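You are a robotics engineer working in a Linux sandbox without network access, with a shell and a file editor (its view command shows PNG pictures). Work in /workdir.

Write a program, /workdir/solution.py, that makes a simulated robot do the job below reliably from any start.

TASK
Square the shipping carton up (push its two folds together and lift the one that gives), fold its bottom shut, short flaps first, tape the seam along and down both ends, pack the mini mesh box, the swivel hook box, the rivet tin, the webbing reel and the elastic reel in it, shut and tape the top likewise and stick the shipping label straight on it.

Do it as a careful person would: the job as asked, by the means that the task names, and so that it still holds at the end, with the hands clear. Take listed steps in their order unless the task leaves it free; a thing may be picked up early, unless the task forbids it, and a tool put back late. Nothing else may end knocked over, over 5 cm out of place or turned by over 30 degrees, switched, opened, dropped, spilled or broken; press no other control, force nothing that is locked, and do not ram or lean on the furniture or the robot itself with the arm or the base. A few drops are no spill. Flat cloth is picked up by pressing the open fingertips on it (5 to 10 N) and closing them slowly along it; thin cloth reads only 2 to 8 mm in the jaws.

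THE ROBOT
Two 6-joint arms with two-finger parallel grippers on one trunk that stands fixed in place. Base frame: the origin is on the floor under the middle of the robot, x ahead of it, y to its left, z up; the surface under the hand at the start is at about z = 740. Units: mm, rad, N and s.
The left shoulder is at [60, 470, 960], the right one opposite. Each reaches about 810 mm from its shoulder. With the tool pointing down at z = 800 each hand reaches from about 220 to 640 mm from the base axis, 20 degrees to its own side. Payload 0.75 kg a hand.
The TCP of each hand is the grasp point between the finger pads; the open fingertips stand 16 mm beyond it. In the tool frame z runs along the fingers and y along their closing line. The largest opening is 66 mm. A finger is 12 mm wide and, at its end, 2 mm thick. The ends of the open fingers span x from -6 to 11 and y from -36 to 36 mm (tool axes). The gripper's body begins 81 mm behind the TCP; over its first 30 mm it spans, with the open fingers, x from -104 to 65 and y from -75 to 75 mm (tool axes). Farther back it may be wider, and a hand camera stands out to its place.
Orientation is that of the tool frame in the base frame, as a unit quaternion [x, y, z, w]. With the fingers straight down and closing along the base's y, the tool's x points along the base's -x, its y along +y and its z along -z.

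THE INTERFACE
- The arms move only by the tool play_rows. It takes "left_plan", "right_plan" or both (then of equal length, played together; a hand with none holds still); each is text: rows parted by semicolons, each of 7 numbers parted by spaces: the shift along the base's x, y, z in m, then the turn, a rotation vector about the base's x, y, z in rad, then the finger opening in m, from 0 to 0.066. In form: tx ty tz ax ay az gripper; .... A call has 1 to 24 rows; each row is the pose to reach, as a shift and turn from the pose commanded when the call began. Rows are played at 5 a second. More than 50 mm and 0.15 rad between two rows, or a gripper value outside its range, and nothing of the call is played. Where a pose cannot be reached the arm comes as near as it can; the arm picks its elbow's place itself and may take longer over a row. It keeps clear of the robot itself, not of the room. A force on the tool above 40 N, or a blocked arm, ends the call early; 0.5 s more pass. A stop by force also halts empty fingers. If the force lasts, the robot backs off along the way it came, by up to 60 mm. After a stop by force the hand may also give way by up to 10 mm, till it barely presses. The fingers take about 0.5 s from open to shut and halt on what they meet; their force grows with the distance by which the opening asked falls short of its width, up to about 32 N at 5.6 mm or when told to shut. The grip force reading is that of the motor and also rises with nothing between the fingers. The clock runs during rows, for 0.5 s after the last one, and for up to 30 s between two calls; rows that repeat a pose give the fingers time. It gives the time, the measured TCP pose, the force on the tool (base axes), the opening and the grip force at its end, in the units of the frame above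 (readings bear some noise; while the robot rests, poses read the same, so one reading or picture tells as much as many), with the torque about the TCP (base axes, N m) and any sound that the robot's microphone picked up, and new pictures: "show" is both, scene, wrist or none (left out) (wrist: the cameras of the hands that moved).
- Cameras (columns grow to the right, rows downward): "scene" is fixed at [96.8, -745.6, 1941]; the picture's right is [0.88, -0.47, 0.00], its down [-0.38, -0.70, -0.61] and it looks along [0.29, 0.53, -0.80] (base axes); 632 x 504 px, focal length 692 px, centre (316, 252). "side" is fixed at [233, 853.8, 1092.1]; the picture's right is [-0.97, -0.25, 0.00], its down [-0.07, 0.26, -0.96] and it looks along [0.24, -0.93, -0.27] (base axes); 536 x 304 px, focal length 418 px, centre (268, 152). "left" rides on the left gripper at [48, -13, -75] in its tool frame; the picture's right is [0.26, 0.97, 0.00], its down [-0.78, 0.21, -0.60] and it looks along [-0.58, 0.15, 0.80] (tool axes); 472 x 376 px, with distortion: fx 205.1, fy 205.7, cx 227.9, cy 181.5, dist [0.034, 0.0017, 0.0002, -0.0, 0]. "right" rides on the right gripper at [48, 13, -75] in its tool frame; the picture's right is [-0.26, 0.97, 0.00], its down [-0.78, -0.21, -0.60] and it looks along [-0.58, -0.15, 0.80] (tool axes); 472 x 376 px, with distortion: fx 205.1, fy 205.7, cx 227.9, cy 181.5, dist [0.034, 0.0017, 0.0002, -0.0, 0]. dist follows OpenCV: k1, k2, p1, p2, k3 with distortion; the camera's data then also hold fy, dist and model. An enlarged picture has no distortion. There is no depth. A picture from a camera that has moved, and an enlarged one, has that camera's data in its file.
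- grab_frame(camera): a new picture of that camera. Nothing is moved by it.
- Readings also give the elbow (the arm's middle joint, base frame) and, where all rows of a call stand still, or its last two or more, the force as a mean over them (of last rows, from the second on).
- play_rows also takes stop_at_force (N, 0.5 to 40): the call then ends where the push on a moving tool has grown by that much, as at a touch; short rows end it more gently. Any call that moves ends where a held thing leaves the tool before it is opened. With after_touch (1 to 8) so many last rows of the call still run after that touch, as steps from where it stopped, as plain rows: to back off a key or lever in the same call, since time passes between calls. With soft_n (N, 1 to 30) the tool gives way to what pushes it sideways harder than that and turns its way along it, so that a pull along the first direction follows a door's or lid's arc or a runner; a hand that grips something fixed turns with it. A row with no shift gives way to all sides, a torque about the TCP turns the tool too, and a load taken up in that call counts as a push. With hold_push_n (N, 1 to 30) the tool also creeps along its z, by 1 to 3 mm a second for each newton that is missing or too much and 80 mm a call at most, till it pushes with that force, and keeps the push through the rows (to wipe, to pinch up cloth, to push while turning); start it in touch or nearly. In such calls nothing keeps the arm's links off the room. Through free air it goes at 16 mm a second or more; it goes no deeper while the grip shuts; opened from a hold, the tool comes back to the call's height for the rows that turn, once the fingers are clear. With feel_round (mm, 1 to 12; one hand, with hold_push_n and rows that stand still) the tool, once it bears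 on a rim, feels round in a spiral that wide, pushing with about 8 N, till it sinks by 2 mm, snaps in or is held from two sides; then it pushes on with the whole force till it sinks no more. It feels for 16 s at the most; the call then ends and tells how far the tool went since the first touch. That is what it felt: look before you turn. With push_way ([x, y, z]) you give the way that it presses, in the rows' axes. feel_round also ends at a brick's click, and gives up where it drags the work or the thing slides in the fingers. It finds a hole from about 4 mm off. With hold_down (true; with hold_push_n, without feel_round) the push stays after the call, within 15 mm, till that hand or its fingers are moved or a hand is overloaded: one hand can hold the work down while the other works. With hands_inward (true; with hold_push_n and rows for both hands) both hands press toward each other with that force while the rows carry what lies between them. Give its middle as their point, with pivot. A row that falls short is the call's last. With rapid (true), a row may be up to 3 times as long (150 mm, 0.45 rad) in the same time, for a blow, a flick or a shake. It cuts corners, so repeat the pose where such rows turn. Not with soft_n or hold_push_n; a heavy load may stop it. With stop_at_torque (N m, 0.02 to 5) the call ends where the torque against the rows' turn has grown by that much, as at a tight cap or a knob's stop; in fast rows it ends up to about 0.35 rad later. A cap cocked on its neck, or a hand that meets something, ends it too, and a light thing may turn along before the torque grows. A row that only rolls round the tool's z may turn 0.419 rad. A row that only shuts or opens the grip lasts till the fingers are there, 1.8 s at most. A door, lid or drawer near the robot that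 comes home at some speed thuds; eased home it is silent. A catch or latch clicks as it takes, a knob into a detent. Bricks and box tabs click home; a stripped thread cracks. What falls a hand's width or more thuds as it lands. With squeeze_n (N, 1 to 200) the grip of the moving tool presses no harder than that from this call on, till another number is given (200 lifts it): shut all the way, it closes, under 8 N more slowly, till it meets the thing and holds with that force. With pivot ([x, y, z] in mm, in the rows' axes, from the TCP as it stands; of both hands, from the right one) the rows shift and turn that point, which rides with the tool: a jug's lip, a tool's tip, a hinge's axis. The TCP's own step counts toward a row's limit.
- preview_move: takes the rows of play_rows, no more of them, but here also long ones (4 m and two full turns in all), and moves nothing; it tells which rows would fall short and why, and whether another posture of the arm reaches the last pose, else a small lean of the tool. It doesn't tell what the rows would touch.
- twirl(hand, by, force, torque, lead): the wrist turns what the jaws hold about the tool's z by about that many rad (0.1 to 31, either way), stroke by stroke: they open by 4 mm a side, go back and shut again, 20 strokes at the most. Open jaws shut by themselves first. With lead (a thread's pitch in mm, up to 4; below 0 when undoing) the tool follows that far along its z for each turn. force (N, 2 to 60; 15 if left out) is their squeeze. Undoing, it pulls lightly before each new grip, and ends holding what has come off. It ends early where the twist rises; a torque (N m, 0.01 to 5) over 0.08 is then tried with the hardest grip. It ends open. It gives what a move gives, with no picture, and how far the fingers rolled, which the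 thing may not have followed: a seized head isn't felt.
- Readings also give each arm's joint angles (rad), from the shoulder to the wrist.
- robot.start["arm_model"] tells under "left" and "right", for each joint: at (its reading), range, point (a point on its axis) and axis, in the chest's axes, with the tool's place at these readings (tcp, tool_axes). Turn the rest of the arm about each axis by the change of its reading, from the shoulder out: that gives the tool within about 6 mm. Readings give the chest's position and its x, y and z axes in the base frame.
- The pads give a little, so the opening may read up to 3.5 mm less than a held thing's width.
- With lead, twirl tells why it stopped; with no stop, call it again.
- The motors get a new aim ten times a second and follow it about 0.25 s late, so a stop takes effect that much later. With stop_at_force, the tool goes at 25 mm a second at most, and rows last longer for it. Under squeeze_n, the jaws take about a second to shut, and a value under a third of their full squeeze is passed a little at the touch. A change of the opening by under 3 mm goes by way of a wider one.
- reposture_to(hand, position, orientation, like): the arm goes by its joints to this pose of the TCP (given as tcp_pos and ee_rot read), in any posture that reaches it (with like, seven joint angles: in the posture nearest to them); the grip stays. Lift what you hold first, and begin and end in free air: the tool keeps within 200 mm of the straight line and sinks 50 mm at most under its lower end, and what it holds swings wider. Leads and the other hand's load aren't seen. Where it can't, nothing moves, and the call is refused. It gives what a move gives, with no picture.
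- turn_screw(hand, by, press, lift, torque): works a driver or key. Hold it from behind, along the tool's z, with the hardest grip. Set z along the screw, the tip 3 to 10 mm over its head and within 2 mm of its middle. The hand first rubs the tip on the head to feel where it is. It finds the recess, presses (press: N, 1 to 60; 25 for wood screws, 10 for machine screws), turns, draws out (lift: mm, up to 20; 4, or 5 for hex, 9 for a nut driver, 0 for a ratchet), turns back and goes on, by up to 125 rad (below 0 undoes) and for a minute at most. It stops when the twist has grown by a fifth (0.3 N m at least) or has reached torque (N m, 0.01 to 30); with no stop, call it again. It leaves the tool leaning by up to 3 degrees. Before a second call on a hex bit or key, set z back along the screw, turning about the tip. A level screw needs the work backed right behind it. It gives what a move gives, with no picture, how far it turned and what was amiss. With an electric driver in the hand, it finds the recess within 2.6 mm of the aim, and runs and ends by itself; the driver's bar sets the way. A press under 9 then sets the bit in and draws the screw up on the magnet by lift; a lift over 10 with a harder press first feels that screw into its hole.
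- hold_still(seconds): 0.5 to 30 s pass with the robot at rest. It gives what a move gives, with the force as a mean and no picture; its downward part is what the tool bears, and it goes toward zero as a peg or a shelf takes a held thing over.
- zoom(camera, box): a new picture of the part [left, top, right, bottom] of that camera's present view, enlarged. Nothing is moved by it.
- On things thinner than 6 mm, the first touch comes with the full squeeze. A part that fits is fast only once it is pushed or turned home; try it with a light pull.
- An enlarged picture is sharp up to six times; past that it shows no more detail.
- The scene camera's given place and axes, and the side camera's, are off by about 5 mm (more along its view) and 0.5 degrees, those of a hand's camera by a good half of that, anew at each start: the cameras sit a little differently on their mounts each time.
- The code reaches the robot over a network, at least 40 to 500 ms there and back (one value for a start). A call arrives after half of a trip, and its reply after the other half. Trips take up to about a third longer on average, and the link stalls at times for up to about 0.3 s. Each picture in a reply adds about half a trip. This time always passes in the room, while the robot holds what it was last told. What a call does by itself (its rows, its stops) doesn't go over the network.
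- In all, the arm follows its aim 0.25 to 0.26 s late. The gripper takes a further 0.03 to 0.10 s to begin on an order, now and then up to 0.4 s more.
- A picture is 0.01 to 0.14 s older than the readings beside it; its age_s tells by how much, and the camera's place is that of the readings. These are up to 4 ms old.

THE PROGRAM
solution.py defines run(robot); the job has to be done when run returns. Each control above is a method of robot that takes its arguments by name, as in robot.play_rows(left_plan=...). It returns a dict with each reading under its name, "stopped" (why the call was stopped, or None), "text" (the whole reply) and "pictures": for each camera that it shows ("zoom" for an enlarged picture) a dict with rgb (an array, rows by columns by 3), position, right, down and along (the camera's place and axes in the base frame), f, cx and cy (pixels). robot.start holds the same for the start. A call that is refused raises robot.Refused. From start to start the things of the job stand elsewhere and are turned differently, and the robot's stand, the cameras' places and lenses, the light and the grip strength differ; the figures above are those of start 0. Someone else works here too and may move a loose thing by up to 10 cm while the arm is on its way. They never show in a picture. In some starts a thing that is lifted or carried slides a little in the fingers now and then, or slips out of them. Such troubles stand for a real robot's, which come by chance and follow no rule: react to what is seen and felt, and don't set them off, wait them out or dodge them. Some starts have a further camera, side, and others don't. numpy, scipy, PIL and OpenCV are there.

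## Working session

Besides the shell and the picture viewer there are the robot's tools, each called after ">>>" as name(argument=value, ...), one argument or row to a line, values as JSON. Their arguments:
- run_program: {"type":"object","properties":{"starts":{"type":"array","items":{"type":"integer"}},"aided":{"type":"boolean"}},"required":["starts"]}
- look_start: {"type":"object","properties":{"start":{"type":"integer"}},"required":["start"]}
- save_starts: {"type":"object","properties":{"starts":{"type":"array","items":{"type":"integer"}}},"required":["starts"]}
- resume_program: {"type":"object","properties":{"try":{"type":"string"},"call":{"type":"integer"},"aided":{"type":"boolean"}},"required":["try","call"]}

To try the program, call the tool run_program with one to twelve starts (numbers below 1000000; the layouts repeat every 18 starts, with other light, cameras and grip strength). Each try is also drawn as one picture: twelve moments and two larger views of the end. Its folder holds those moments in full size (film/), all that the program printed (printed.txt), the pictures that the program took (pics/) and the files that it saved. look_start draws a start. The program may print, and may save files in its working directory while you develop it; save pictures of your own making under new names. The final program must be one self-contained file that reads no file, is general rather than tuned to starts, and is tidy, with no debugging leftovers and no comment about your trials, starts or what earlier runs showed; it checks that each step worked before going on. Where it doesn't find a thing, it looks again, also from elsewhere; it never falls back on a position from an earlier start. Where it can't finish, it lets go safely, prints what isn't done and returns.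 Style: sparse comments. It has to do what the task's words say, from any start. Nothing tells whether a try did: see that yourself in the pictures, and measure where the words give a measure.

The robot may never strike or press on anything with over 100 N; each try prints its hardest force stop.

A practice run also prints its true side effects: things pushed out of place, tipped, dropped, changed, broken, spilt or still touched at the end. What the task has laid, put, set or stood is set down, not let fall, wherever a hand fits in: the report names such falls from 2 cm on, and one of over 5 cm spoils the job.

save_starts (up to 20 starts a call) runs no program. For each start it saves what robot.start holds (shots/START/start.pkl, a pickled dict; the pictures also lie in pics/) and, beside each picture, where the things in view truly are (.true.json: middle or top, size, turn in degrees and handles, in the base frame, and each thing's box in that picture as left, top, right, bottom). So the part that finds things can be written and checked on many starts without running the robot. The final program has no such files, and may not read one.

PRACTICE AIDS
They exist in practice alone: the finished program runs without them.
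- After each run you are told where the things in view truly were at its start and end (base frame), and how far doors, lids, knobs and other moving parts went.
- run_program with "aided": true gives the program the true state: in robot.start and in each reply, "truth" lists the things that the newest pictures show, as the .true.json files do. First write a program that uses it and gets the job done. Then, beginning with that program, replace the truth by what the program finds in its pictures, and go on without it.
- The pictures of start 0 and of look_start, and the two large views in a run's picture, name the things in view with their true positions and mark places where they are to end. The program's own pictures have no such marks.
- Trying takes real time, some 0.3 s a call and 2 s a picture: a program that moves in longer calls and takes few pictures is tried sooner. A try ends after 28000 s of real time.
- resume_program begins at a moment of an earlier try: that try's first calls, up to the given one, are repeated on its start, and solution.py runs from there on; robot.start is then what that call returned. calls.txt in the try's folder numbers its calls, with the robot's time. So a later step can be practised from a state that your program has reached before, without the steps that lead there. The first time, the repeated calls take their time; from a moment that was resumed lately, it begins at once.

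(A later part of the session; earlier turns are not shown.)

View /workdir/m.png

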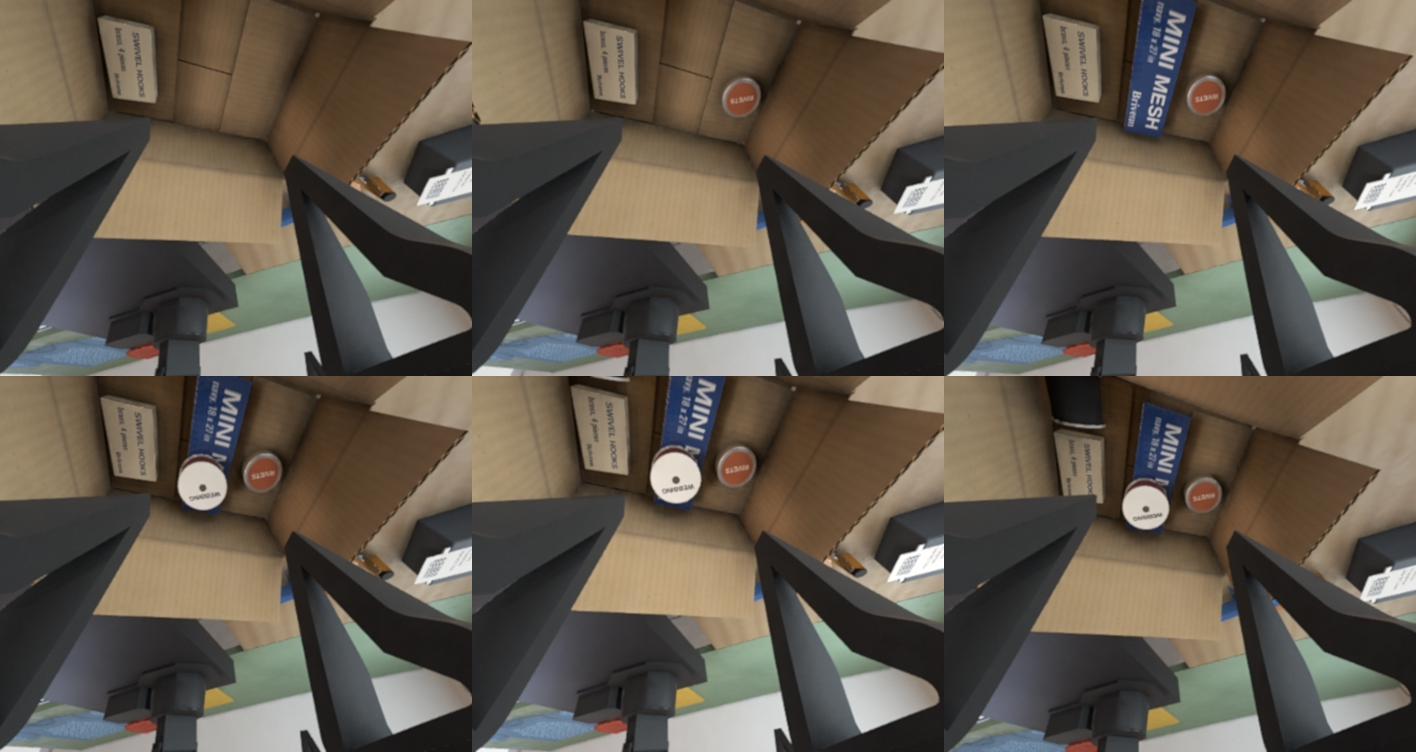

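```bash
cd /workdir && sed -n '/def see_carton/,$p' src/f_carton.py
```

```text
    def see_carton(self, hands=SIDE, **flaps):
        """Finds the carton's pose and gives it with the flaps' angles (degrees); flaps: those that moved, and whereto."""
        sweeps = [(6, rad(np.arange(-30, 31, 2)))]
        for flap, angle in flaps.items():
            self.belief.x[self.belief.at['carton'][7 + FLAPS.index(flap)]] = rad(angle)
            sweeps.append((7 + FLAPS.index(flap), rad(np.arange(-60, 98, 3))))
        self.mind('carton')
        views = [self.look(h, self.place('carton')[:3, 3], -60 * SIDE[h], 55, 340, 0) for h in hands]
        least = .5 if min(self.belief['carton'][[8, 10]]) > 1.2 else .72
        if not self.find('carton', views, 40, 12, least=least, sweeps=sweeps):
            self.seek_carton(views, least, sweeps)
        return self.place('carton'), dict(zip(FLAPS, deg(self.belief['carton'][7:])))

    def seek_carton(self, views, least, sweeps):
        """Searches more widely, also for a carton that has gone askew, and looks from further places."""
        index, middle = self.belief.at['carton'][6], self.place('carton')[:3, 3]
        for lenience, how in zip((1, .95, .87, .8), LOOKS):
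            for shear in (0, 25, -25, 12, -12):
                self.belief.x[index] = rad(shear)
                if self.find('carton', views, 110, 45, least=least * lenience, sweeps=sweeps):
                    return
            views = [self.look('right', middle, *how)]
        raise Failed('the carton is not to be seen')

    def fold_short(self):
        """Bends both short flaps far in, so that they stay level when let go."""
        flaps = self.centre_carton()[1]
        for _ in range(4):
            for h in ('right', 'left'):
                if flaps[h] < 15:
                    self.crack_short(self.place('carton'), h)
            K = self.place('carton')
            ways = {h: [poke(K, h, *p) for p in ((-20, 70, 8), (25, 62, 10), (46, 30, 22), (42, 0, 32), (31, -49, 32))] for h in SIDE}
            for h, way in ways.items():
                self.swing(h, way[0], way[1:], 0)
            self.settle(**{h: way[0] for h, way in ways.items()})
            self.move(**ways, step=10, press=SIDE)
            self.wait(10)
            self.move(**{h: [poke(K, h, 42, z, 32) for z in (0, 30)] for h in SIDE}, step=6)
            self.move(**{h: [poke(K, h, 30, 55, 24), poke(K, h, -35, 65, 8)] for h in SIDE}, step=30)
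            self.see_carton(left=84, right=84)
            flaps = self.centre_carton()[1]
            if min(flaps['left'], flaps['right']) > 79:
                return
        raise Failed('the short flaps do not stay down')

    def crack_short(self, K, h):
        """Breaks a short flap's crease while the other hand backs the opposite wall."""
        other, u = OTHER[h], SIDE[h] * K[:3, 0]

        def backing(gap, z=-16):
            return poke(K, other, -10 - gap, z, 10) if h == 'left' else K @ touch([-124 - gap, 0, z], -X, lean(33, 0), Y)

        fold = [poke(K, h, x, z, 8) for x, z in ((-40, 65), (-25, 60), (-6, 60), (20, 55), (44, 42), (56, 16))]
        self.swing(other, backing(30, 50), [backing(0)], 60 * (h == 'right'))
        self.swing(h, fold[0], fold[1:], 0)
        self.move(**{h: fold[1], other: backing(20)})
        self.settle(**{h: fold[1], other: backing(20)})
        self.move(**{h: fold[2], other: backing(0)}, step=10, press=SIDE)
        self.move(**{h: fold[3:5], 'f' + h[0]: [5 * u, 6 * u], 'f' + other[0]: -4 * u}, step=8, press=SIDE)
        self.move(**{h: fold[5]}, fl=0, fr=0, step=10, press=SIDE)
        self.move(**{h: fold[4::-2], other: [backing(20), backing(30, 50)]}, step=20)

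    def crack_long(self):
        """Breaks the creases of the long flaps in turn, each against the other hand."""
        K = self.place('carton')
        v = K[:3, 1]

        def near(*angles, r=70):
            return [on_flap(K, 'right', angle, r, -20) for angle in angles]

        def far(*angles, r=64):
            return [on_flap(K, 'left', angle, r, -20, 54) for angle in angles]

        def off(poses, gap):
            return shift(poses[0], gap * v)

        self.swing('right', off(near(0, r=110), -18), near(0, 55), 0)
        self.swing('left', off(far(0, r=126), 14), far(0, r=36) + far(50), 54)
        self.move(left=off(far(0, r=36), 14), right=off(near(0), -18))
        self.settle(left=off(far(0, r=36), 14), right=off(near(0), -18))
        self.move(left=far(0, r=36), right=near(0), step=8, press=SIDE)
        self.move(right=near(20), fl=-8 * v, step=8, press=SIDE)
        self.move(right=near(40, 55), fl=-3 * v, step=8, press=SIDE)
        self.move(right=near(40, 15) + [off(near(0, r=60), -15), off(near(0, r=-12), -15)] + near(0, r=-12), fl=0, step=15,
                  press=SIDE)
        self.move(left=[off(far(0, r=36), 8), off(far(0), 8)] + far(0), step=12, press=SIDE)
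        self.move(left=far(20), fl=-7 * v, step=8, press=SIDE)
        self.move(left=far(40, 50), fl=-4 * v, step=8, press=SIDE)
        self.move(left=far(40, 10), fl=0, step=15, press=SIDE)
        self.move(left=far(10, r=125), right=[off(near(0, r=-12), -15), off(near(0, r=70), -30)])
        self.check_long(20)

    def gather_long(self):
        """Pushes both spread flaps in at once, so that the carton stays in its place."""
        K, flaps = self.place('carton'), deg(self.belief['carton'][[8, 10]])
        arcs = {h: [on_flap(K, h, a, 64, 30) for a in np.linspace(angle, 65, 6)] for h, angle in zip(('right', 'left'), flaps)}
        aside = {h: shift(arc[0], 28 * SIDE[h] * K[:3, 1]) for h, arc in arcs.items()}
        for h in SIDE:
            self.swing(h, up(aside[h], 90), [aside[h]] + arcs[h], 0)
        self.move(**aside)
        self.settle(**aside)
        self.move(**arcs, step=10, press=SIDE)
        self.wait(3)
        self.move(**{h: arc[4:1:-1] + [up(arc[2], 60)] for h, arc in arcs.items()}, step=15)
        self.check_long(15)

    def check_long(self, expected):
        if min(self.see_carton(near=expected, far=expected)[1][flap] for flap in ('near', 'far')) < 3:
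            raise Failed('a long flap has not folded')

    def shut_long(self):
        """Folds the long flaps down and leaves the left hand on both."""
        K, flaps = self.centre_carton()
        near, far = min(flaps['near'], 70), min(flaps['far'], 70)
        right = [on_flap(K, 'right', a, 62, 30) for a in np.linspace(near - 15, 90, 6)]
        left = [on_flap(K, 'left', a, 63, -20, 54) for a in np.linspace(far - 12, 90, 6)]
        backing = [on_flap(K, 'left', 0, r, -20, 66) for r in (115, 14)] if far < 40 else [up(left[0], 60)] * 2
        ready = dict(left=shift(backing[1], 7 * K[:3, 1]), right=right[0])
        self.swing('left', backing[0], backing + left + [beside(K, 35), beside(K, 5)], 66)
        self.swing('right', back(right[0], 60), right, 0)
        self.move(left=shift(backing[0], 7 * K[:3, 1]))
        self.move(**ready, step=25)
        self.settle(**ready)
        self.move(left=backing[1], press=SIDE)
        self.move(right=right[1:], step=10, press=SIDE)
        self.move(fr=-5 * Z)
        self.move(left=[ready['left'], shift(left[0], 5 * K[:3, 1])], gl=54, step=15)
        self.move(left=left[1:], step=10, press=SIDE)
        self.move(fl=-7 * Z)
        self.move(right=back(right[-1], 100), fr=0)
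        K, flaps = self.see_carton(['right'], near=90, far=90)
        if min(flaps['near'], flaps['far']) < 68:
            raise Failed('the long flaps do not shut')
        return K

    def carry_carton(self, stops, attitudes):
        """Pinches the long walls and takes the carton to the bench through these stops (turn, height)."""
        K, shear, last = self.place('carton'), self.belief['carton'][6], len(stops) - 1
        plan = [(0, 50, 40), (0, 0, 20), (0, 0, 3), *((i, 0, 0) for i in range(last + 1)), (last, 0, 25), (last, 100, 45)]

        def holding(h, azimuth, tilts, i, z, gap):
            (turn, height), t = stops[i], np.clip((i - 1) / (last - 2), 0, 1)
            M = blend(K, self.bench, t)
            tilt = np.interp(turn, np.linspace(0, 180, len(tilts)), tilts)
            return on_wall(h, up(M, height + z - M[2, 3]), gap, shear * (1 - t), tilt, azimuth, turn)

        ways = {h: easiest(h, [[holding(h, a, tilts, *p) for p in plan] for a, *tilts in attitudes[h]]) for h in SIDE}
        rows = [dict(zip(ways, poses)) for poses in zip(*ways.values())]
        for h, way in ways.items():
            self.swing(h, way[0], way[1:], 66 * (h == 'left'))
        self.move(**rows[1])
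        self.settle(**rows[1])
        self.move(**rows[2], step=10)
        self.clasp(rows[3:4], hold=6)
        self.clasp(rows[4:-3], step=25, turn=.14)
        self.clasp(rows[-3:-2], step=5)
        self.move(**rows[-2], fl=0, fr=0, step=8)
        self.move(**rows[-1])

    def true_up(self):
        """Pinches both long flaps, draws the open carton to the bench and bends it square."""
        K, (shear, _, near, _, far, _) = self.place('carton'), self.belief['carton'][6:]
        over = -rad(42) if shear > .24 else -.4 * shear
        plan = [(K, shear, 0, 65), (K, shear, 0), *((blend(K, self.bench, t), shear * (1 - t), 5) for t in (0, .5, 1)),
                *((self.bench, over * t, 5) for t in (.35, .7, 1, .7, .35, 0)), (self.bench, 0, 0), (self.bench, 0, 0, 65)]

        def pinching(h, tilt, M, shear, z, gap=0):
            crease = pose(SIDE[h] * (Rz(-shear) @ Y * 87 - 60 * X) + 4 * Z, Rx(far if h == 'left' else -near))
            return up(M @ crease @ tips((62 + gap) * Z, frame(lean(tilt, 90 - 90 * SIDE[h]), SIDE[h] * Y)), z)

        ways = {h: easiest(h, [[pinching(h, tilt, *p) for p in plan] for tilt in (20, 10, 30, 0)]) for h in SIDE}
        rows = [dict(zip(ways, poses)) for poses in zip(*ways.values())]
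        for h, way in ways.items():
            self.swing(h, way[0], way[1:], 50)
        self.settle(**rows[0])
        self.move(**rows[1], step=15)
        self.settle(**rows[1])
        self.move(gl=0, gr=0, hold=4, press=SIDE)
        self.move(**together(rows[2:8]), step=10, turn=.06, press=SIDE)
        self.wait(9 if shear > .24 else 1)
        self.move(**together(rows[8:-1]), step=10, hold=3, press=SIDE)
        self.move(gl=40, gr=40, hold=3)
        self.move(**rows[-1], step=20)

    def centre_carton(self):
        """Puts the carton back on the bench where it has strayed; gives what see_carton gives."""
        for slack in (1, 1.2, 1.3):
            K, (shear, *flaps) = self.place('carton'), self.belief['carton'][6:]
            if max(np.divide([*apart(K, self.bench), abs(shear)], [24, .13, .13])) < slack:
                break
            if max(flaps[1], flaps[3]) < .15:
                self.true_up()
            elif abs(shear) < .14:
                self.carry_carton([(0, K[2, 3] - 55 + lift) for lift in (0, 10, 10, 10, 10, 7)],
                                  dict(left=[(-60, 48), (-90, 48), (-115, 48)], right=[(112, 38), (125, 55), (100, 45), (110, 60)]))
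            else:
                break
            self.expect('carton', self.bench, LOOSE + [8] * 6, [0, *flaps])
            self.see_carton()
        return self.place('carton'), dict(zip(FLAPS, deg(self.belief['carton'][7:])))

    def turn_over(self):
        self.centre_carton()
        self.bench = UPRIGHT
        self.carry_carton([(0, 854), (0, 875), (15, 890), *((turn, 925) for turn in range(30, 151, 15)), (165, 875), (180, 850),
                           (180, 822), (180, 813)], dict(left=[(-90, 60, 70, 125)], right=[(125, 55), (110, 60), (112, 38)]))
        self.expect('carton', self.bench, LOOSE + [8] * 6, [0, 0, 0, 0, 0, np.pi / 2])
        self.see_carton()

    def spread_long(self):
        """Bends the long flaps outward to let the hand in."""
        K = self.centre_carton()[0]
        v = K[:3, 1]

        def inside(h, angle, r=70, gap=0):
            normal = Rx(-SIDE[h] * rad(angle)) @ Y * -SIDE[h]
            p = [0, SIDE[h] * (87 + r * np.sin(rad(angle))), 4 + r * np.cos(rad(angle))] + (2 + gap) * normal
            return K @ touch(p, normal, lean(20 * (h == 'left'), 0), SIDE[h] * Y)

        def bend(h):
            out, own, other = SIDE[h] * v, 'f' + h[0], 'f' + OTHER[h][0]
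            self.go(h, inside(h, 0, 70, 14), step=15)
            self.move(**{h: inside(h, 0), other: -3 * Z}, step=6, press=SIDE)
            self.move(**{h: [inside(h, 10), inside(h, 20)], own: 6 * out, other: -5 * out - 4 * Z}, step=6, press=SIDE)
            self.move(**{h: [inside(h, a) for a in (40, 60, 80)], own: [f * out - 2 * Z for f in (2, 1, 0)],
                         other: -2 * out - 4 * Z}, step=8, press=SIDE)
            self.wait(5)
            self.move(**{h: [inside(h, 60), inside(h, 45)]}, fl=0, fr=0, step=10, press=SIDE)

        self.swing('right', inside('right', 0, 120, -4), [inside('right', 0), inside('right', 80)])
        self.move(right=inside('right', 0, 100, -4), gr=60)
        self.settle(right=inside('right', 0, 100, -4))
        self.move(right=inside('right', 0, 15, -4), step=15)
        self.move(gr=0, hold=4, press=SIDE)
        self.swing('left', inside('left', 0, 110), [inside('left', 0), inside('left', 80)])
        self.move(left=inside('left', 0, 100, 14), gl=0)
        self.settle(left=inside('left', 0, 100, 14))
        bend('left')
        self.move(gr=60, hold=3)
        self.move(right=inside('right', 0, 105, -4))
        self.move(left=[inside('left', *p) for p in ((45, 70, 12), (0, 10, 12), (0, -12, 12), (0, -12, 2))], step=12, press=SIDE)
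        self.move(right=inside('right', 0, 105, 14), gr=0, hold=2)
        bend('right')
        self.move(left=[inside('left', 0, 0, 8), inside('left', 0, 120, -20)], right=up(self.goal['right'], 70))
        flaps = self.see_carton(near=-40, far=-40)[1]
        if max(flaps['near'], flaps['far']) > -25:
            raise Failed('a long flap stays in the way')
```

```bash
cd /workdir && awk '$1>888 && $1<1045' runs/100_start127/trace.txt | sed -E 's/\[ +/[/g; s/ +/ /g' | cut -c1-170
```

```text
900.7 crack_short:1429 l p[225 81 825] e[0 1 0] r0 F[-0 -1 3] g60 | r p[470 -83 900] e[-0 0 -1] r0 F[8 7 -1] g0 | 
902.1 crack_short:1431 l p[241 70 825] e[-0 2 0] r0 F[-2 4 2] g60 | r p[456 -75 902] e[1 -2 1] r0 F[8 7 -0] g0 | 
904.4 crack_short:1432 l p[241 68 825] e[1 -0 -0] r1 F[-5 6 -1] g60 | r p[408 -41 887] e[-6 3 4] r1 F[7 0 1] g0 | 
905.6 crack_short:1433 l p[241 67 825] e[0 -1 0] r1 F[-1 2 2] g60 | r p[401 -34 863] e[-3 3 6] r1 F[-1 0 5] g0 | 
907.9 crack_short:1434 l p[216 85 892] e[-0 -0 1] r0 F[1 -2 -5] g60 | r p[484 -93 906] e[1 -1 0] r1 F[-8 -5 -1] g0 | 
915.7 crack_short:1429 l p[230 86 901] e[0 -0 -0] r0 F[-2 6 0] g0 | r p[474 -85 826] e[-2 -0 1] r0 F[1 -0 2] g0 | 
916.6 crack_short:1430 r p[475 -86 822] e[-0 -1 -3] r1 F[-5 -4 2] g0 | 
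917.5 crack_short:1430 r p[475 -84 825] e[-1 1 0] r0 F[0 1 -0] g0 | 
918.5 crack_short:1431 l p[244 75 901] e[-1 -0 -0] r0 F[-2 7 -1] g0 | r p[460 -74 825] e[0 -0 -0] r0 F[8 6 -2] g0 | 
920.8 crack_short:1432 l p[290 45 883] e[3 -1 -0] r1 F[-7 9 2] g0 | r p[456 -73 824] e[-3 0 -1] r1 F[8 2 -4] g0 | 
922.3 crack_short:1433 l p[299 38 859] e[2 -1 2] r1 F[-2 6 4] g0 | r p[456 -73 824] e[-3 0 -1] r1 F[3 4 -3] g0 | 
924.5 crack_short:1434 l p[218 94 908] e[0 -0 2] r0 F[2 -8 -1] g0 | r p[486 -92 889] e[2 -1 -2] r0 F[2 1 -4] g0 | 
927.3 fold_short:1408 l p[235 83 910] e[1 -0 -1] r0 F[-2 6 -1] g0 | r p[466 -82 910] e[-0 -1 -1] r0 F[5 4 -0] g0 | 
932.2 fold_short:1409 l p[300 68 807] e[9 -5 15] r3 F[5 -6 16] g0 | r p[431 -28 796] e[-7 4 4] r1 F[0 2 5] g0 | 
946.3 fold_short:1411 l p[298 67 870] e[-1 0 -1] r0 F[0 -1 -4] g0 | r p[431 -26 871] e[1 -0 0] r0 F[1 1 -5] g0 | 
947.8 fold_short:1412 l p[222 89 907] e[-0 -3 1] r0 F[3 -8 -2] g0 | r p[481 -89 909] e[2 0 3] r1 F[-1 -1 -3] g0 | 
976.2 gather_long:1473 l p[463 112 889] e[-2 2 1] r0 F[0 -1 2] g0 | r p[275 -156 887] e[0 -2 -0] r0 F[0 0 2] g0 | 
977.0 gather_long:1474 l p[466 110 888] e[1 -0 -0] r0 F[-3 3 2] g0 | r p[274 -153 887] e[-1 1 -0] r0 F[-2 -3 2] g0 | 
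981.2 gather_long:1475 l p[458 59 911] e[68 55 34] r6 F[4 -1 2] g0 | r p[337 -57 900] e[-15 -10 24] r2 F[1 1 0] g0 | 
988.1 gather_long:1477 l p[416 48 965] e[-7 -4 -4] r1 F[0 -2 -3] g0 | r p[319 -100 968] e[3 -3 -1] r1 F[1 1 -4] g0 | 
1022.2 shut_long:1494 l p[368 67 958] e[0 -1 -2] r1 F[0 -1 -3] g66 | 
1023.7 shut_long:1495 l p[366 71 859] e[-1 2 -0] r0 F[0 -0 3] g66 | r p[307 -100 905] e[-0 -1 1] r0 F[-4 -4 1] g0 | 
1024.6 shut_long:1496 l p[368 68 859] e[1 0 0] r0 F[-2 6 1] g66 | 
1025.4 shut_long:1497 l p[362 62 859] e[-1 -1 -0] r0 F[-3 5 0] g66 | 
1028.9 shut_long:1498 r p[367 -39 894] e[11 -6 43] r4 F[2 -0 2] g0 | 
1030.0 shut_long:1499 r p[364 -42 890] e[-2 -2 -3] r1 F[1 -0 3] g0 | 
1031.8 shut_long:1500 l p[379 83 902] e[6 6 -5] r2 F[1 2 -5] g54 | 
1035.3 shut_long:1501 l p[386 54 893] e[58 40 43] r5 F[3 -1 -0] g58 | 
1036.6 shut_long:1502 l p[386 59 890] e[0 5 -3] r1 F[3 -1 2] g54 | 
1037.7 shut_long:1503 r p[356 -100 924] e[0 1 -1] r0 F[4 3 -2] g0 | 
```

```bash
cd /workdir && grep -h "SLIP.*hang" runs/100_start1*/log.txt | cut -c1-200 | head -20; cat src/b_motion.py
```

```text
!! SLIP 463.6 hang_gun:1747 the fallen gun has slipped out of the hand stopped in row 16 (right hand): the held thing left the tool; the commanded pose is now the measured one
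!! SLIP 543.1 hang_gun:1747 the fallen gun has slipped out of the hand stopped in row 14 (right hand): the held thing left the tool; the commanded pose is now the measured one
!! SLIP 669.4 hang_gun:1747 the fallen gun has slipped out of the hand stopped in row 22 (right hand): the held thing left the tool; the commanded pose is now the measured one
!! SLIP 743.8 hang_gun:1747 the fallen gun has slipped out of the hand stopped in row 22 (right hand): the held thing left the tool; the commanded pose is now the measured one
!! SLIP 641.9 hang_gun:1747 the fallen gun has slipped out of the hand stopped in row 19 (right hand): the held thing left the tool; the commanded pose is now the measured one
!! SLIP 791.9 hang_gun:1747 the fallen gun has slipped out of the hand stopped in row 18 (right hand): the held thing left the tool; the commanded pose is now the measured one
!! SLIP 917.3 hang_gun:1747 the fallen gun has slipped out of the hand stopped in row 22 (right hand): the held thing left the tool; the commanded pose is now the measured one
!! SLIP 1015.4 hang_gun:1747 the fallen gun has slipped out of the hand stopped in row 14 (right hand): the held thing left the tool; the commanded pose is now the measured one
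!! SLIP 761.8 hang_gun:1747 the fallen gun has slipped out of the hand stopped in row 5 (right hand): the held thing left the tool; the commanded pose is now the measured one
!! SLIP 846.7 hang_gun:1747 the fallen gun has slipped out of the hand stopped in row 22 (right hand): the held thing left the tool; the commanded pose is now the measured one
!! SLIP 983.3 hang_gun:1747 the fallen gun has slipped out of the hand stopped in row 16 (right hand): the held thing left the tool; the commanded pose is now the measured one
!! SLIP 695.0 hang_gun:1747 the fallen gun has slipped out of the hand stopped in row 22 (right hand): the held thing left the tool; the commanded pose is now the measured one
!! SLIP 850.0 hang_gun:1747 the fallen gun has slipped out of the hand stopped in row 22 (right hand): the held thing left the tool; the commanded pose is now the measured one
!! SLIP 933.6 hang_gun:1747 the fallen gun has slipped out of the hand stopped in row 22 (right hand): the held thing left the tool; the commanded pose is now the measured one
!! SLIP 1678.1 hang_gun:1747 the fallen gun has slipped out of the hand stopped in row 22 (right hand): the held thing left the tool; the commanded pose is now the measured one
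!! SLIP 1827.7 hang_gun:1747 the fallen gun has slipped out of the hand stopped in row 22 (right hand): the held thing left the tool; the commanded pose is now the measured one
!! SLIP 567.2 hang_gun:1747 the fallen gun has slipped out of the hand stopped in row 10 (right hand): the held thing left the tool; the commanded pose is now the measured one
!! SLIP 602.9 hang_gun:1747 the fallen gun has slipped out of the hand stopped in row 12 (right hand): the held thing left the tool; the commanded pose is now the measured one
!! SLIP 683.1 hang_gun:1747 the fallen gun has slipped out of the hand stopped in row 20 (right hand): the held thing left the tool; the commanded pose is now the measured one
!! SLIP 866.3 hang_gun:1747 the fallen gun has slipped out of the hand stopped in row 17 (right hand): the held thing left the tool; the commanded pose is now the measured one


# ---------------------------------------------------------------- motion

FINGER = np.array([(x, y, 16 - d) for d, *xs, t in ((0, -2, 8, 3), (25, -10, 14, 12), (50, -19, 21, 22), (70, -26, 27, 26))
                   for x in xs for y in (d / 14, t)], float)
PALM_PARTS = [lattice([-20, -76, -97], [20, 76, -71]), lattice([-35, -25, -200], [35, 25, -110]),
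              lattice([-110, -26, -139], [-60, 26, -99]), lattice([46, -23, -87], [66, 23, -67])]
PALM = np.vstack(PALM_PARTS)
ROOM = dict(table=(pose([600, 0, 0]), [900, 1500, TABLE]), platform=(pose([-330, 0, 0]), [500, 900, 833]),
            leaflet=(pose([900, 0, 0]), [230, 300, 860]), leaflet_top=(pose([950, 0, 0]), [220, 300, 1020]))


def open_fingers(opening):
    return [(FINGER + Y * opening / 2) * [1, s, 1] for s in (1, -1)]


def clearance(P, box):
    T, half = box
    return (np.abs((P - T[:3, 3]) @ T[:3, :3]) - half).max(1).min()


def friction(h, q):
    """How far each joint trails its command (rad)."""
    reach = norm((links(h, q)[1] - shoulder(h))[:2])
    return np.array([2.2, 1 + .029 * reach, 7, 3.5, 3.2, 2.4]) / 1000


def gravity(h, q):
    """How far each joint's load by the arm's weight is from a usual one (N m)."""
    elbow, wrist, T = links(h, q)
    out, hand = Rz(-SIDE[h] * q[0]) @ X, apply(T, [-12, 0, -110])
    swing = np.cross(hand - wrist, -9 * Z)
    fore = (9 * hand + 3.5 * wrist - 12.5 * elbow) @ out
    pitch = T[:3, :3] @ Rz(SIDE[h] * q[5]) @ Y
    return np.array([0, fore + 21 * (elbow - shoulder(h)) @ out - 7000, fore - 3500,
                     -SIDE[h] * swing @ unit(wrist - elbow), swing @ pitch, 0]) / 1000


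def give(h, q, force, at):
    """How far each joint yields while this point of the tool frame exerts the force (rad)."""
    if not np.any(force):
        return np.zeros(6)
    wrench = np.r_[force, np.cross(fk(h, q)[:3, :3] @ at, force)]
    return jacobian(h, q).T @ wrench / np.array([70, 250, 220, 55, 60, 10]) / 1000


def raised(h, q, z):
    """The posture with the tool this much higher, and drawn in where it would not reach."""
    T = up(fk(h, q), z)
    arm = back(T, HAND)[:3, 3] - shoulder(h)
    p = ik(h, shift(T, -unit(arm * [1, 1, 0]) * 1.2 * max(norm(arm) - 565, 0)), q)
    return p if ease(h, p) > 0 and np.abs(p - q).max() < 1.2 else None


def joined(stops):
    """Postures in small steps through these; the wrist passes its straight position with the forearm unrolled."""
    way = [stops[0]]
    for q in stops[1:]:
        p, legs = way[-1], [q]
        if p[4] * q[4] < 0:
            legs = [p + t * (q - p) for t in (.4, .6)] + legs
            for leg, side in zip(legs, (p, q)):
                leg[3:] = 0, .35 * np.sign(side[4]), np.clip(leg[3] + leg[5], -3, 3)
            legs[1][5] = legs[0][5]
        for leg in legs:
            d = leg - way[-1]
            way += list(np.linspace(way[-1], leg, 2 + int(max(np.abs(d).max() / .13, np.abs(d[:3]).max() / .06)))[1:])
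    return np.array(way)


class Arms:
    """Moves the hands by absolute poses and makes up for the joints' friction."""

    def __init__(self, robot):
        self.robot, self.last = robot, robot.start
        self.mount = {h: inv(fk(h, self.reading(h))) @ camera_pose(robot.start['pictures'][h]) for h in SIDE}
        self.grip = {h: min(66., self.width(h)) for h in SIDE}
        self.load, self.held, self.cmd, self.goal, self.drag, self.force = {}, {}, {}, {}, {}, {}
        self.holding = {}
        self.obstacles = dict(ROOM)
        for h in SIDE:
            self.carry(h)
        self.rest()

    def carry(self, h, weight=0., middle=(0, 0, 0), nose=(0, 0, 16), shape=np.zeros((0, 3))):
        """Notes what the hand holds: its weight, its middle, the point that it presses with and its shape (tool frame)."""
        self.load[h], self.held[h] = (weight, middle, nose), shape

    def watch(self, h, name):
        """From now till the fingers are opened, moves raise Slipped where the thing leaves them."""
        self.holding[h] = name, self.width(h)

    def check_grips(self):
        stop = self.last['stopped'] or ''
        for h, (name, width) in list(self.holding.items()):
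            if self.grip[h]:
                del self.holding[h]
            elif self.width(h) < width / 2 - 1 or 'held thing' in stop and h + ' hand' in stop:
                del self.holding[h]
                self.carry(h)
                self.rest([h])
                raise Slipped('the %s has slipped out of the hand' % name)

    def sag(self, h, q, force=0):
        weight, middle, nose = self.load[h]
        return give(h, q, weight * Z, middle) + give(h, q, force, nose)

    def rest(self, hands=SIDE):
        for h in hands:
            self.cmd[h], self.goal[h] = fk(h, self.reading(h)), self.tcp(h)
            self.drag[h], self.force[h] = np.zeros(6), np.zeros(3)

    def error(self, h, q):
        """How far the joints truly stand from their readings."""
        return np.zeros(6)

    def reading(self, h):
        return np.delete(self.last[h + '_joint angles'], 2)

    def q(self, h):
        return self.reading(h) + self.error(h, self.reading(h))

    def tcp(self, h):
        return fk(h, self.q(h))

    def width(self, h):
        return self.last[h + '_grip_width']

    def play(self, rows, grips, piece=24, **options):
        fine, last, pace = [], self.cmd, 3 if options.get('rapid') else 1
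        for row in rows:
            n = 1 + int(max(max(d / 48, a / .145) for d, a in (apart(last[h], T) for h, T in row.items())) / pace)
            fine += [{h: blend(last[h], T, (i + 1) / n) for h, T in row.items()} for i in range(n)]
            last = row
        for part in np.array_split(fine, (len(fine) - 1) // piece + 1):
            plans = {h + '_plan': ';'.join(' '.join('%.5f' % v for v in np.r_[
                (row[h][:3, 3] - self.cmd[h][:3, 3]) / 1000, rotvec(row[h] @ inv(self.cmd[h])), grips[h] / 1000])
                for row in part) for h in grips}
            self.last = self.robot.play_rows(**plans, **options)
            self.grip.update(grips)
            self.cmd = {**self.cmd, **part[-1]}
            if self.last['stopped']:
                self.rest()
            self.check_grips()
            if self.last['stopped']:
                return False
        return True

    def move(self, left=None, right=None, gl=None, gr=None, fl=None, fr=None, step=40., turn=.13, hold=0, press=(),
             **options):
        """Goes through the poses given for each hand, with opening gl, gr and exerting the force fl, fr.
        The hands named in press are meant to end short of their poses."""
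        paths, grips, forces = {}, {}, {}
        for h, T, g, f in (('left', left, gl, fl), ('right', right, gr, fr)):
            if T is not None or g is not None or f is not None:
                paths[h] = T if isinstance(T, list) else [self.goal[h] if T is None else T]
                grips[h] = self.grip[h] if g is None else g
                forces[h] = f if isinstance(f, list) else [self.force[h] if f is None else f * np.ones(3)]
        before = {h: self.reading(h) for h in paths}
        last = {h: (self.goal[h], self.force[h]) for h in paths}
        q = {h: ik(h, self.goal[h], before[h]) for h in paths}
        q = {h: before[h] if q[h] is None else q[h] for h in paths}
        drag, rows = dict(self.drag), []
        for k in range(max(map(len, [*paths.values(), *forces.values()]))):
            nxt = {h: (paths[h][min(k, len(paths[h]) - 1)], forces[h][min(k, len(forces[h]) - 1)]) for h in paths}
            n = 1 + int(max(max(*np.divide(apart(last[h][0], nxt[h][0]), [step, turn]), norm(nxt[h][1] - last[h][1]) / 3)
                            for h in paths) - 1e-3)
            for t in np.arange(1, n + 1) / n:
                row = {}
                for h in paths:
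                    new = ik(h, drawn_in(h, blend(last[h][0], nxt[h][0], t)), q[h])
                    if new is None or np.abs(new - q[h]).max() > 2 or np.abs(new - np.clip(new, *LIMITS.T)).max() > .05:
                        raise Failed('the %s hand cannot reach %s' % (h, nxt[h][0][:3, 3].round()))
                    drag[h] = np.clip(drag[h] + (new - q[h]) / .002, -1, 1)
                    load = self.sag(h, new, last[h][1] + t * (nxt[h][1] - last[h][1]))
                    q[h], row[h] = new, fk(h, new - self.error(h, new) + drag[h] * friction(h, new) + load)
                rows.append(row)
            last = nxt
        if not self.play(rows + rows[-1:] * hold, grips, **options):
            return False
        self.drag = drag
        for h in paths:
            self.goal[h], self.force[h] = last[h]
            if h not in press and ('hold_push_n' in options or not self.force[h].any()):
                self.anchor(h, before[h])
        return True

    def go(self, h, path=None, grip=None, force=None, **options):
        return self.move(**{h: path, 'g' + h[0]: grip, 'f' + h[0]: force}, **options)

    def anchor(self, h, before):
        """Takes the commanded pose anew from the readings, as relative moves drift."""
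        q = self.reading(h)
        band, sag, aim = friction(h, q), self.sag(h, q, self.force[h]), ik(h, self.cmd[h], q)
        drag = self.drag[h] if aim is None else np.clip((aim - sag - q) / band, -1, 1)
        slid = (np.abs(self.drag[h]) == 1) & (np.abs(q - before) > .004)
        self.drag[h] = np.where(slid, self.drag[h], drag)
        self.cmd[h], self.goal[h] = fk(h, q + self.drag[h] * band + sag), self.tcp(h)

    def settle(self, left=None, right=None, tol=1.8, tries=3, **options):
        for _ in range(tries):
            off = {h: T for h, T in (('left', left), ('right', right))
                   if T is not None and not close(T, self.tcp(h), tol, .02)}
            if not off or not self.move(**off, **options):
                break

    def body(self, h, q):
        """Points on the hand, what it holds and the forearm."""
        elbow, wrist, T = links(h, q)
        arm = np.linspace(elbow, wrist, 8)[:, None] + 28 * np.vstack([np.eye(3), -np.eye(3)])
        return np.vstack([apply(T, np.vstack([PALM, *open_fingers(self.grip[h]), self.held[h]])), *arm])

    def room(self, h, q, other):
        P = self.body(h, q)
        return min(other.query(P, distance_upper_bound=60)[0].min() - 12, *(clearance(P, box) for box in self.obstacles.values()))

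    def route(self, h, ends):
        """The shortest way to one of these postures that keeps clear of everything."""
        q0, other = self.q(h), cKDTree(self.body(OTHER[h], self.q(OTHER[h])))
        ways = []
        for q1 in ends:
            lifts = [[[]] + [[p] for p in (raised(h, q, z) for z in (50, 110, 190)) if p is not None] for q in (q0, q1)]
            vias = [[]] + [[np.r_[arm, (q0[3:] + q1[3:]) / 2]] for arm in ([.2, 0, 1.5], [.7, 0, 1.4], [.2, -.5, 2.1])]
            ways += [joined([q0, *a, *via, *b, q1]) for a in lifts[0] for b in lifts[1] for via in vias]
        best, most = None, -np.inf
        for way in sorted(ways, key=lambda w: np.abs(np.diff(w, axis=0) * [3, 3, 3, 1, 1, .5]).sum()):
            rooms = [min(self.room(h, q, other), 25) for q in way[[0, -1]]]
            least = 0.
            for i in np.argsort(np.arange(len(way)) % 4, kind='stable'):
                need = min(25, rooms[0] + 6 * max(i - 1, 0), rooms[1] + 6 * max(len(way) - 2 - i, 0))
                least = min(least, self.room(h, way[i], other) - need)
                if least <= most:
                    break
            if least > most:
                best, most = way, least
            if most > -3:
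                break
        if most < -20:
            raise Failed('the %s hand finds no free way' % h)
        return best

    def swing(self, h, T, then=(), grip=None):
        """Goes through free air to a pose, in a posture from which the poses in then can be followed."""
        if grip is not None and grip != self.grip[h]:
            self.go(h, grip=grip)
        options = postures(h, [T, *then])
        best = max([e for q, e in options], default=-1)
        if best < 0:
            raise Failed('the %s hand cannot reach %s' % (h, T[:3, 3].round()))
        for _ in range(3):
            way = self.route(h, [q for q, e in options if e >= min(best, .1)])
            if self.follow(h, way[1:]):
                return
        raise Failed('the %s hand is held up on its way' % h)

    def follow(self, h, way):
        """Goes through these postures; where the wrist is almost straight, by its joints."""
        for straight, part in itertools.groupby(way, lambda q: abs(q[4]) < .36):
            part = list(part)
            if not straight:
                self.move(**{h: [fk(h, q) for q in part]}, step=48, turn=.14)
            elif not all(self.reposture(h, q) for q in part[::-8][::-1]):
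                self.move(**{h: [fk(h, q) for q in part[::-3][::-1]]}, step=140, turn=.42, rapid=True)
            if self.last['stopped'] or np.abs(self.q(h) - part[-1]).max() > .3:
                self.rest([h])
                return False
        return True

    def reposture(self, h, q):
        q = q - self.error(h, q)
        try:
            self.last = self.robot.reposture_to(hand=h, position=fk(h, q)[:3, 3].tolist(), like=np.insert(q, 2, 0).tolist(),
                                                orientation=Rotation.from_matrix(fk(h, q)[:3, :3]).as_quat().tolist())
        except self.robot.Refused:
            return False
        self.rest([h])
        return True

    def viewpoint(self, h, target, azimuth, elevation, distance, twist=0):
        """A free pose from which the hand's camera looks at the target about as asked (degrees)."""
        aim = self.mount[h][:3, :3] @ unit([0, -.3, 1])
        level = inv(frame(aim, Y))
        radial = deg(np.arctan2(*(target - shoulder(h))[1::-1]))
        other = cKDTree(self.body(OTHER[h], self.q(OTHER[h])))
        changes = itertools.product((0, .25, .5, .75, 1), (0, -10, 10, -20, 20, -30), (1, 1.15, .87, 1.3), (1, .5, 0))
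        for k, e, d, t in sorted(changes, key=lambda c: 60 * c[0] + abs(c[1]) + 80 * abs(c[2] - 1) + 30 * (1 - c[3])):
            a = azimuth + k * wrap(radial - azimuth, 360)
            ray = lean(90 - elevation - e, a)
            R = rot(ray * rad(twist * t)) @ frame(ray, Rz(rad(a)) @ Y) @ level
            T = pose(target - ray * distance * d - R @ self.mount[h][:3, 3], R)
            for q, room in postures(h, [T]):
                if room > .15 and abs(q[3]) < 2 and stretch(h, T) < 570 and self.room(h, q, other) > 25:
                    return T
        raise Failed('the %s hand finds no place to look from' % h)
```

```bash
cd /workdir && sed -n '/def hang_gun/,/return True/p' src_099/g_tape.py; cat src/a_geom.py | sed -n '60,226p'; sed -n '/^def handle/,/^class Job/p' src/f_carton.py; grep -n "^def " src/f_carton.py src/d_sight.py
```

```text
    def hang_gun(self, G):
        """Lifts the gun by its handle's end till it hangs, and lays it at home hub up; False where that is out of reach."""
        home, yaw = self.home['gun'], np.arctan2(-G[0, 1], G[1, 1])
        others = [box for name, box in self.obstacles.items() if name not in ('gun', 'table')]

        def path(tilt, side, turn):
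            def hand(M, yaw, tilt, z=None):
                p = apply(M, [-245, 33.5, 0])
                return pose([*p[:2], z or p[2]], Rz(yaw) @ frame(lean(tilt, 0), side * Y))

            high = drawn_in('right', hand(G, yaw, tilt, 1040), 545)
            return ([back(hand(G, yaw, tilt), d) for d in (110, 45, 0)] + [high]
                    + [hand(home @ pose(90 * X), yaw + t * turn, 0, 1050) for t in np.linspace(0, 1, 6)]
                    + [hand(tipped(home, a, 0, z), heading(home), a / 3)
                       for a, z in ((90, 20), (90, -5), (75, -5), (55, -4), (35, -3), (15, -2), (0, 2))])

        def worth(way):
            room = min(clearance(apply(T, np.vstack([PALM, FINGER + 25 * Y, -Y * 25 + FINGER * [1, -1, 1]])), box)
                       for T in way[:4] for box in others)
            return min(comfort('right', way), .15, room / 50 + .1, (590 - max(stretch('right', T) for T in way)) / 100)

        turn = wrap(heading(home) - yaw)
        way = max((path(*how) for how in itertools.product((0, 20, -20), (1, -1), (turn, turn - np.copysign(2 * np.pi, turn)))), key=worth)
        if worth(way) < .02:
            return False
        self.swing('right', way[0], way[1:], 50)
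        for T in way[1:3]:
            self.move(right=T, step=15)
            self.settle(right=T)
        self.move(gr=0, hold=6, squeeze_n=8, press=SIDE)
        if 14 < self.width('right') < 36:
            self.watch('right', 'fallen gun')
            self.carry('right', 3.5, (0, 0, 10))
            self.move(right=way[3:11], step=14, turn=.07, hold=5)
            self.settle(right=way[10])
            self.carry('right', 2.5, (0, 0, 10))
            self.move(right=way[11:], step=10, turn=.07, press=SIDE)
            self.carry('right')
        self.move(gr=50, hold=3, squeeze_n=200)
        return True
    T = np.eye(4)
    T[:3, :3], T[:3, 3] = R, p
    return T


def flat(x, y, yaw, z=TABLE):
    return pose([x, y, z], Rz(yaw))


def heading(T):
    return np.arctan2(T[1, 0], T[0, 0])


def apply(T, P):
    return np.asarray(P, float) @ T[:3, :3].T + T[:3, 3]


def frame(z, y):
    z = unit(z)
    x = unit(np.cross(y, z))
    return np.column_stack([x, np.cross(z, x), z])


def lean(tilt, azimuth):
    """The downward direction, tilted toward an azimuth (degrees)."""
    return Rz(rad(azimuth)) @ Ry(-rad(tilt)) @ -Z


def camera_pose(picture):
    return pose(picture['position'], np.column_stack([picture[k] for k in ('right', 'down', 'along')]))


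def tips(p, R):
    """Tool pose with the point between the fingertips at p."""
    return pose(np.asarray(p, float) - R @ TIP, R)


def touch(p, normal, along, closing):
    """Tool pose whose shut fingertips touch a surface at p."""
    R, normal = frame(along, closing), unit(normal)
    return tips(p + normal * (np.abs(normal @ R) @ [5, 2, 0]), R)


def shift(T, d):
    return pose(T[:3, 3] + d, T[:3, :3])


def up(T, z):
    return shift(T, Z * z)


def back(T, d):
    return shift(T, -d * T[:3, 2])


def apart(A, B):
    return norm(B[:3, 3] - A[:3, 3]), norm(rotvec(B[:3, :3] @ A[:3, :3].T))


def close(A, B, distance, angle):
    return np.all(np.array(apart(A, B)) < [distance, angle])


def blend(A, B, t):
    return pose(A[:3, 3] + t * (B[:3, 3] - A[:3, 3]), rot(t * rotvec(B[:3, :3] @ A[:3, :3].T)) @ A[:3, :3])


def lattice(low, high, gap=30):
    axes = [np.linspace(a, b, 2 + int((b - a) / gap)) for a, b in zip(low, high)]
    return np.stack(np.meshgrid(*axes), -1).reshape(-1, 3)


# ---------------------------------------------------------------- kinematics

SIDE, OTHER = {'left': 1, 'right': -1}, {'left': 'right', 'right': 'left'}
LIMITS = np.array([[-3.05, 3.05], [-1.815, 1.22], [0.035, 3.107], [-3.05, 3.05], [-1.83, 2.2], [-3.05, 3.05]])
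UPPER, FORE, HAND, CRANK = 305.9, 300., 200., 0.1974


def shoulder(h):
    return np.array([60, 470 * SIDE[h], 960.])


def links(h, q):
    """Elbow, wrist and tool pose at the joint angles q."""
    s = -SIDE[h]
    A = Rz(s * q[0])
    elbow = shoulder(h) + A @ Ry(q[1] + CRANK)[:, 2] * UPPER
    B = A @ Ry(q[1] + q[2])
    wrist = elbow + B[:, 2] * FORE
    R = B @ Rz(s * q[3]) @ Ry(q[4]) @ Rz(s * q[5])
    return elbow, wrist, pose(wrist + R[:, 2] * HAND, R)


def fk(h, q):
    return links(h, q)[2]


def ik(h, T, near=(0, 0, 0, 0, 1, 0)):
    s = -SIDE[h]
    d = T[:3, 3] - T[:3, 2] * HAND - shoulder(h)
    n = norm(d)
    if not 60 < n < UPPER + FORE - 1:
        return None
    turn, lean = np.arctan2(d[1], d[0]), np.arctan2(np.hypot(d[0], d[1]), d[2])
    a = lean - np.arccos((UPPER ** 2 + n * n - FORE ** 2) / (2 * UPPER * n))
    f = lean + np.arccos((FORE ** 2 + n * n - UPPER ** 2) / (2 * FORE * n))
    M = (Rz(turn) @ Ry(f)).T @ T[:3, :3]
    both = [np.array([s * turn, a - CRANK, f - a + CRANK, s * np.arctan2(k * M[1, 2], k * M[0, 2]),
                      k * np.arccos(np.clip(M[2, 2], -1, 1)), s * np.arctan2(k * M[2, 1], -k * M[2, 0])]) for k in (1, -1)]
    return min(both, key=lambda q: np.abs(q - near)[3:5].sum())


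def stretch(h, T):
    return norm(back(T, HAND)[:3, 3] - shoulder(h))


def drawn_in(h, T, reach=590):
    """The pose, brought a little nearer where the arm would be all but straight."""
    arm = back(T, HAND)[:3, 3] - shoulder(h)
    return shift(T, -unit(arm) * np.clip(norm(arm) - reach, 0, 30))


def ease(h, q):
    """How far a posture is from the joint limits, full stretch and a straight wrist (rad)."""
    if q is None:
        return -1.
    return min((q - LIMITS[:, 0]).min(), (LIMITS[:, 1] - q).min(), q[2] - CRANK - .2, abs(q[4]) - .15)


def trace(h, q, poses):
    """The last posture and the least ease on the straight way through these poses."""
    worst, last = 9., fk(h, q)
    for T in poses:
        d, a = apart(last, T)
        n = int(max(d / 30, a / .12)) + 1
        for i in range(n):
            nxt = ik(h, blend(last, T, (i + 1) / n), q)
            if nxt is None or np.abs(nxt - q).max() > 1:
                return q, -1.
            q, worst = nxt, min(worst, ease(h, nxt))
        last = T
    return q, worst


def postures(h, poses):
    """Both wrist postures to begin this path in, each with the least ease along the path."""
    q = ik(h, poses[0])
    if q is None:
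        return []
    return [(p, trace(h, p, poses)[1]) for p in (q, np.r_[q[:3], wrap(q[3] + np.pi), -q[4], wrap(q[5] + np.pi)])]


def comfort(h, poses):
    return max([e for q, e in postures(h, poses)], default=-1.)


def easiest(h, paths):
    """The first of these paths that the arm follows with ease, or else the least awkward one."""
    return max(paths, key=lambda path: min(comfort(h, path), .25) - max(0, max(stretch(h, T) for T in path) - 565) / 100)


def jacobian(h, q):
    """Shift (mm) and turn of the TCP for each joint's turn."""
    T = fk(h, q)
    moved = [fk(h, q + 1e-5 * e) for e in np.eye(6)]
    return np.array([np.r_[M[:3, 3] - T[:3, 3], rotvec(M @ inv(T))] for M in moved]).T / 1e-5
def handle(angle, x=-194):
    """The hand on the gun's handle, leaning toward the roller."""
    return pose([x, 33.5, 2], frame(lean(angle, 0), -Y))


def grip_angle(H):
    return deg(np.arctan2(H[0, 2], -H[2, 2]))


def slewed(G):
    """The gun's pose, and the same turned a little about its handle."""
    return [G @ HANDLE @ pose(R=Rz(rad(a))) @ inv(HANDLE) for a in (0, -4, 4, -8, 8, -12, 12, -15, 15)]


def tipped(G, pitch, roll, lift=0):
    """The gun that lay at G, tipped up over the end of its roller."""
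    R = G[:3, :3] @ Ry(rad(pitch)) @ Rx(rad(roll))
    return pose(apply(G, -29 * Z) + Z * (12 * norm(R[:2, 2]) + lift) + 29 * R[:, 2], R)


def gun_at(K, u, z, slant):
    """The gun on the seam's lane with its roller at u, z."""
    return K @ pose([u, 0, z], Ry(np.pi / 2 - rad(slant)) @ Rx(np.pi / 2))


def airway(G, K, side):
    """The gun's way from its roller's end to the far end of the carton, turning one way round or the other."""
    end = gun_at(K, 230, BOTTOM_UP[2, 3] - K[2, 3], 10)
    way = [tipped(G, 52, 10 * side), tipped(G, 62, 30 * side, 5), shift(tipped(G, 68, 60 * side, 70), -50 * X)]
    if side < 0:
        way += [pose(blend(shift(way[2], [-40, 0, 40]), end, t)[:3, 3], Rz(turn) @ end[:3, :3]) for t, turn in ((.3, -1.8), (.7, -.9))]
    return way + [end]


def within_reach(p, azimuth, tilt):
    """The left hand over p, tilted toward its camera's azimuth, and rolled as far as the arm's reach needs."""
    R = Rz(azimuth) @ frame(lean(tilt, 180), -Y)
    way = np.sign((shoulder('left') - p) @ R[:, 1])
    options = [tips(p, R @ Rx(way * rad(roll))) for roll in range(0, 40, 2)]
    return min(options, key=lambda T: max(stretch('left', T), 560))


def loose_item(name):
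    return [30, 30, 1.5, 0, 0, 10 * ('box' in name)]


def pinch(skew):
    """The hand on the label, from the point that it pinches."""
    return tips([0, 0, 0], frame(lean(50, 0), -lean(140, 0)) @ Ry(rad(skew)))


class Job(Finder):
src/f_carton.py:13:def together(rows):
src/f_carton.py:18:def corner(h, tilt, u, z):
src/f_carton.py:24:def poke(K, h, x, z, y):
src/f_carton.py:29:def on_wall(h, M, gap, shear, tilt, azimuth, turn):
src/f_carton.py:36:def on_flap(K, h, angle, r, u, opening=0):
src/f_carton.py:43:def beside(K, z):
src/f_carton.py:48:def handle(angle, x=-194):
src/f_carton.py:53:def grip_angle(H):
src/f_carton.py:57:def slewed(G):
src/f_carton.py:62:def tipped(G, pitch, roll, lift=0):
src/f_carton.py:68:def gun_at(K, u, z, slant):
src/f_carton.py:73:def airway(G, K, side):
src/f_carton.py:82:def within_reach(p, azimuth, tilt):
src/f_carton.py:90:def loose_item(name):
src/f_carton.py:94:def pinch(skew):
src/d_sight.py:5:def sample(image, uv):
src/d_sight.py:12:def blur(image, sigma):
src/d_sight.py:16:def nudge(v):
```

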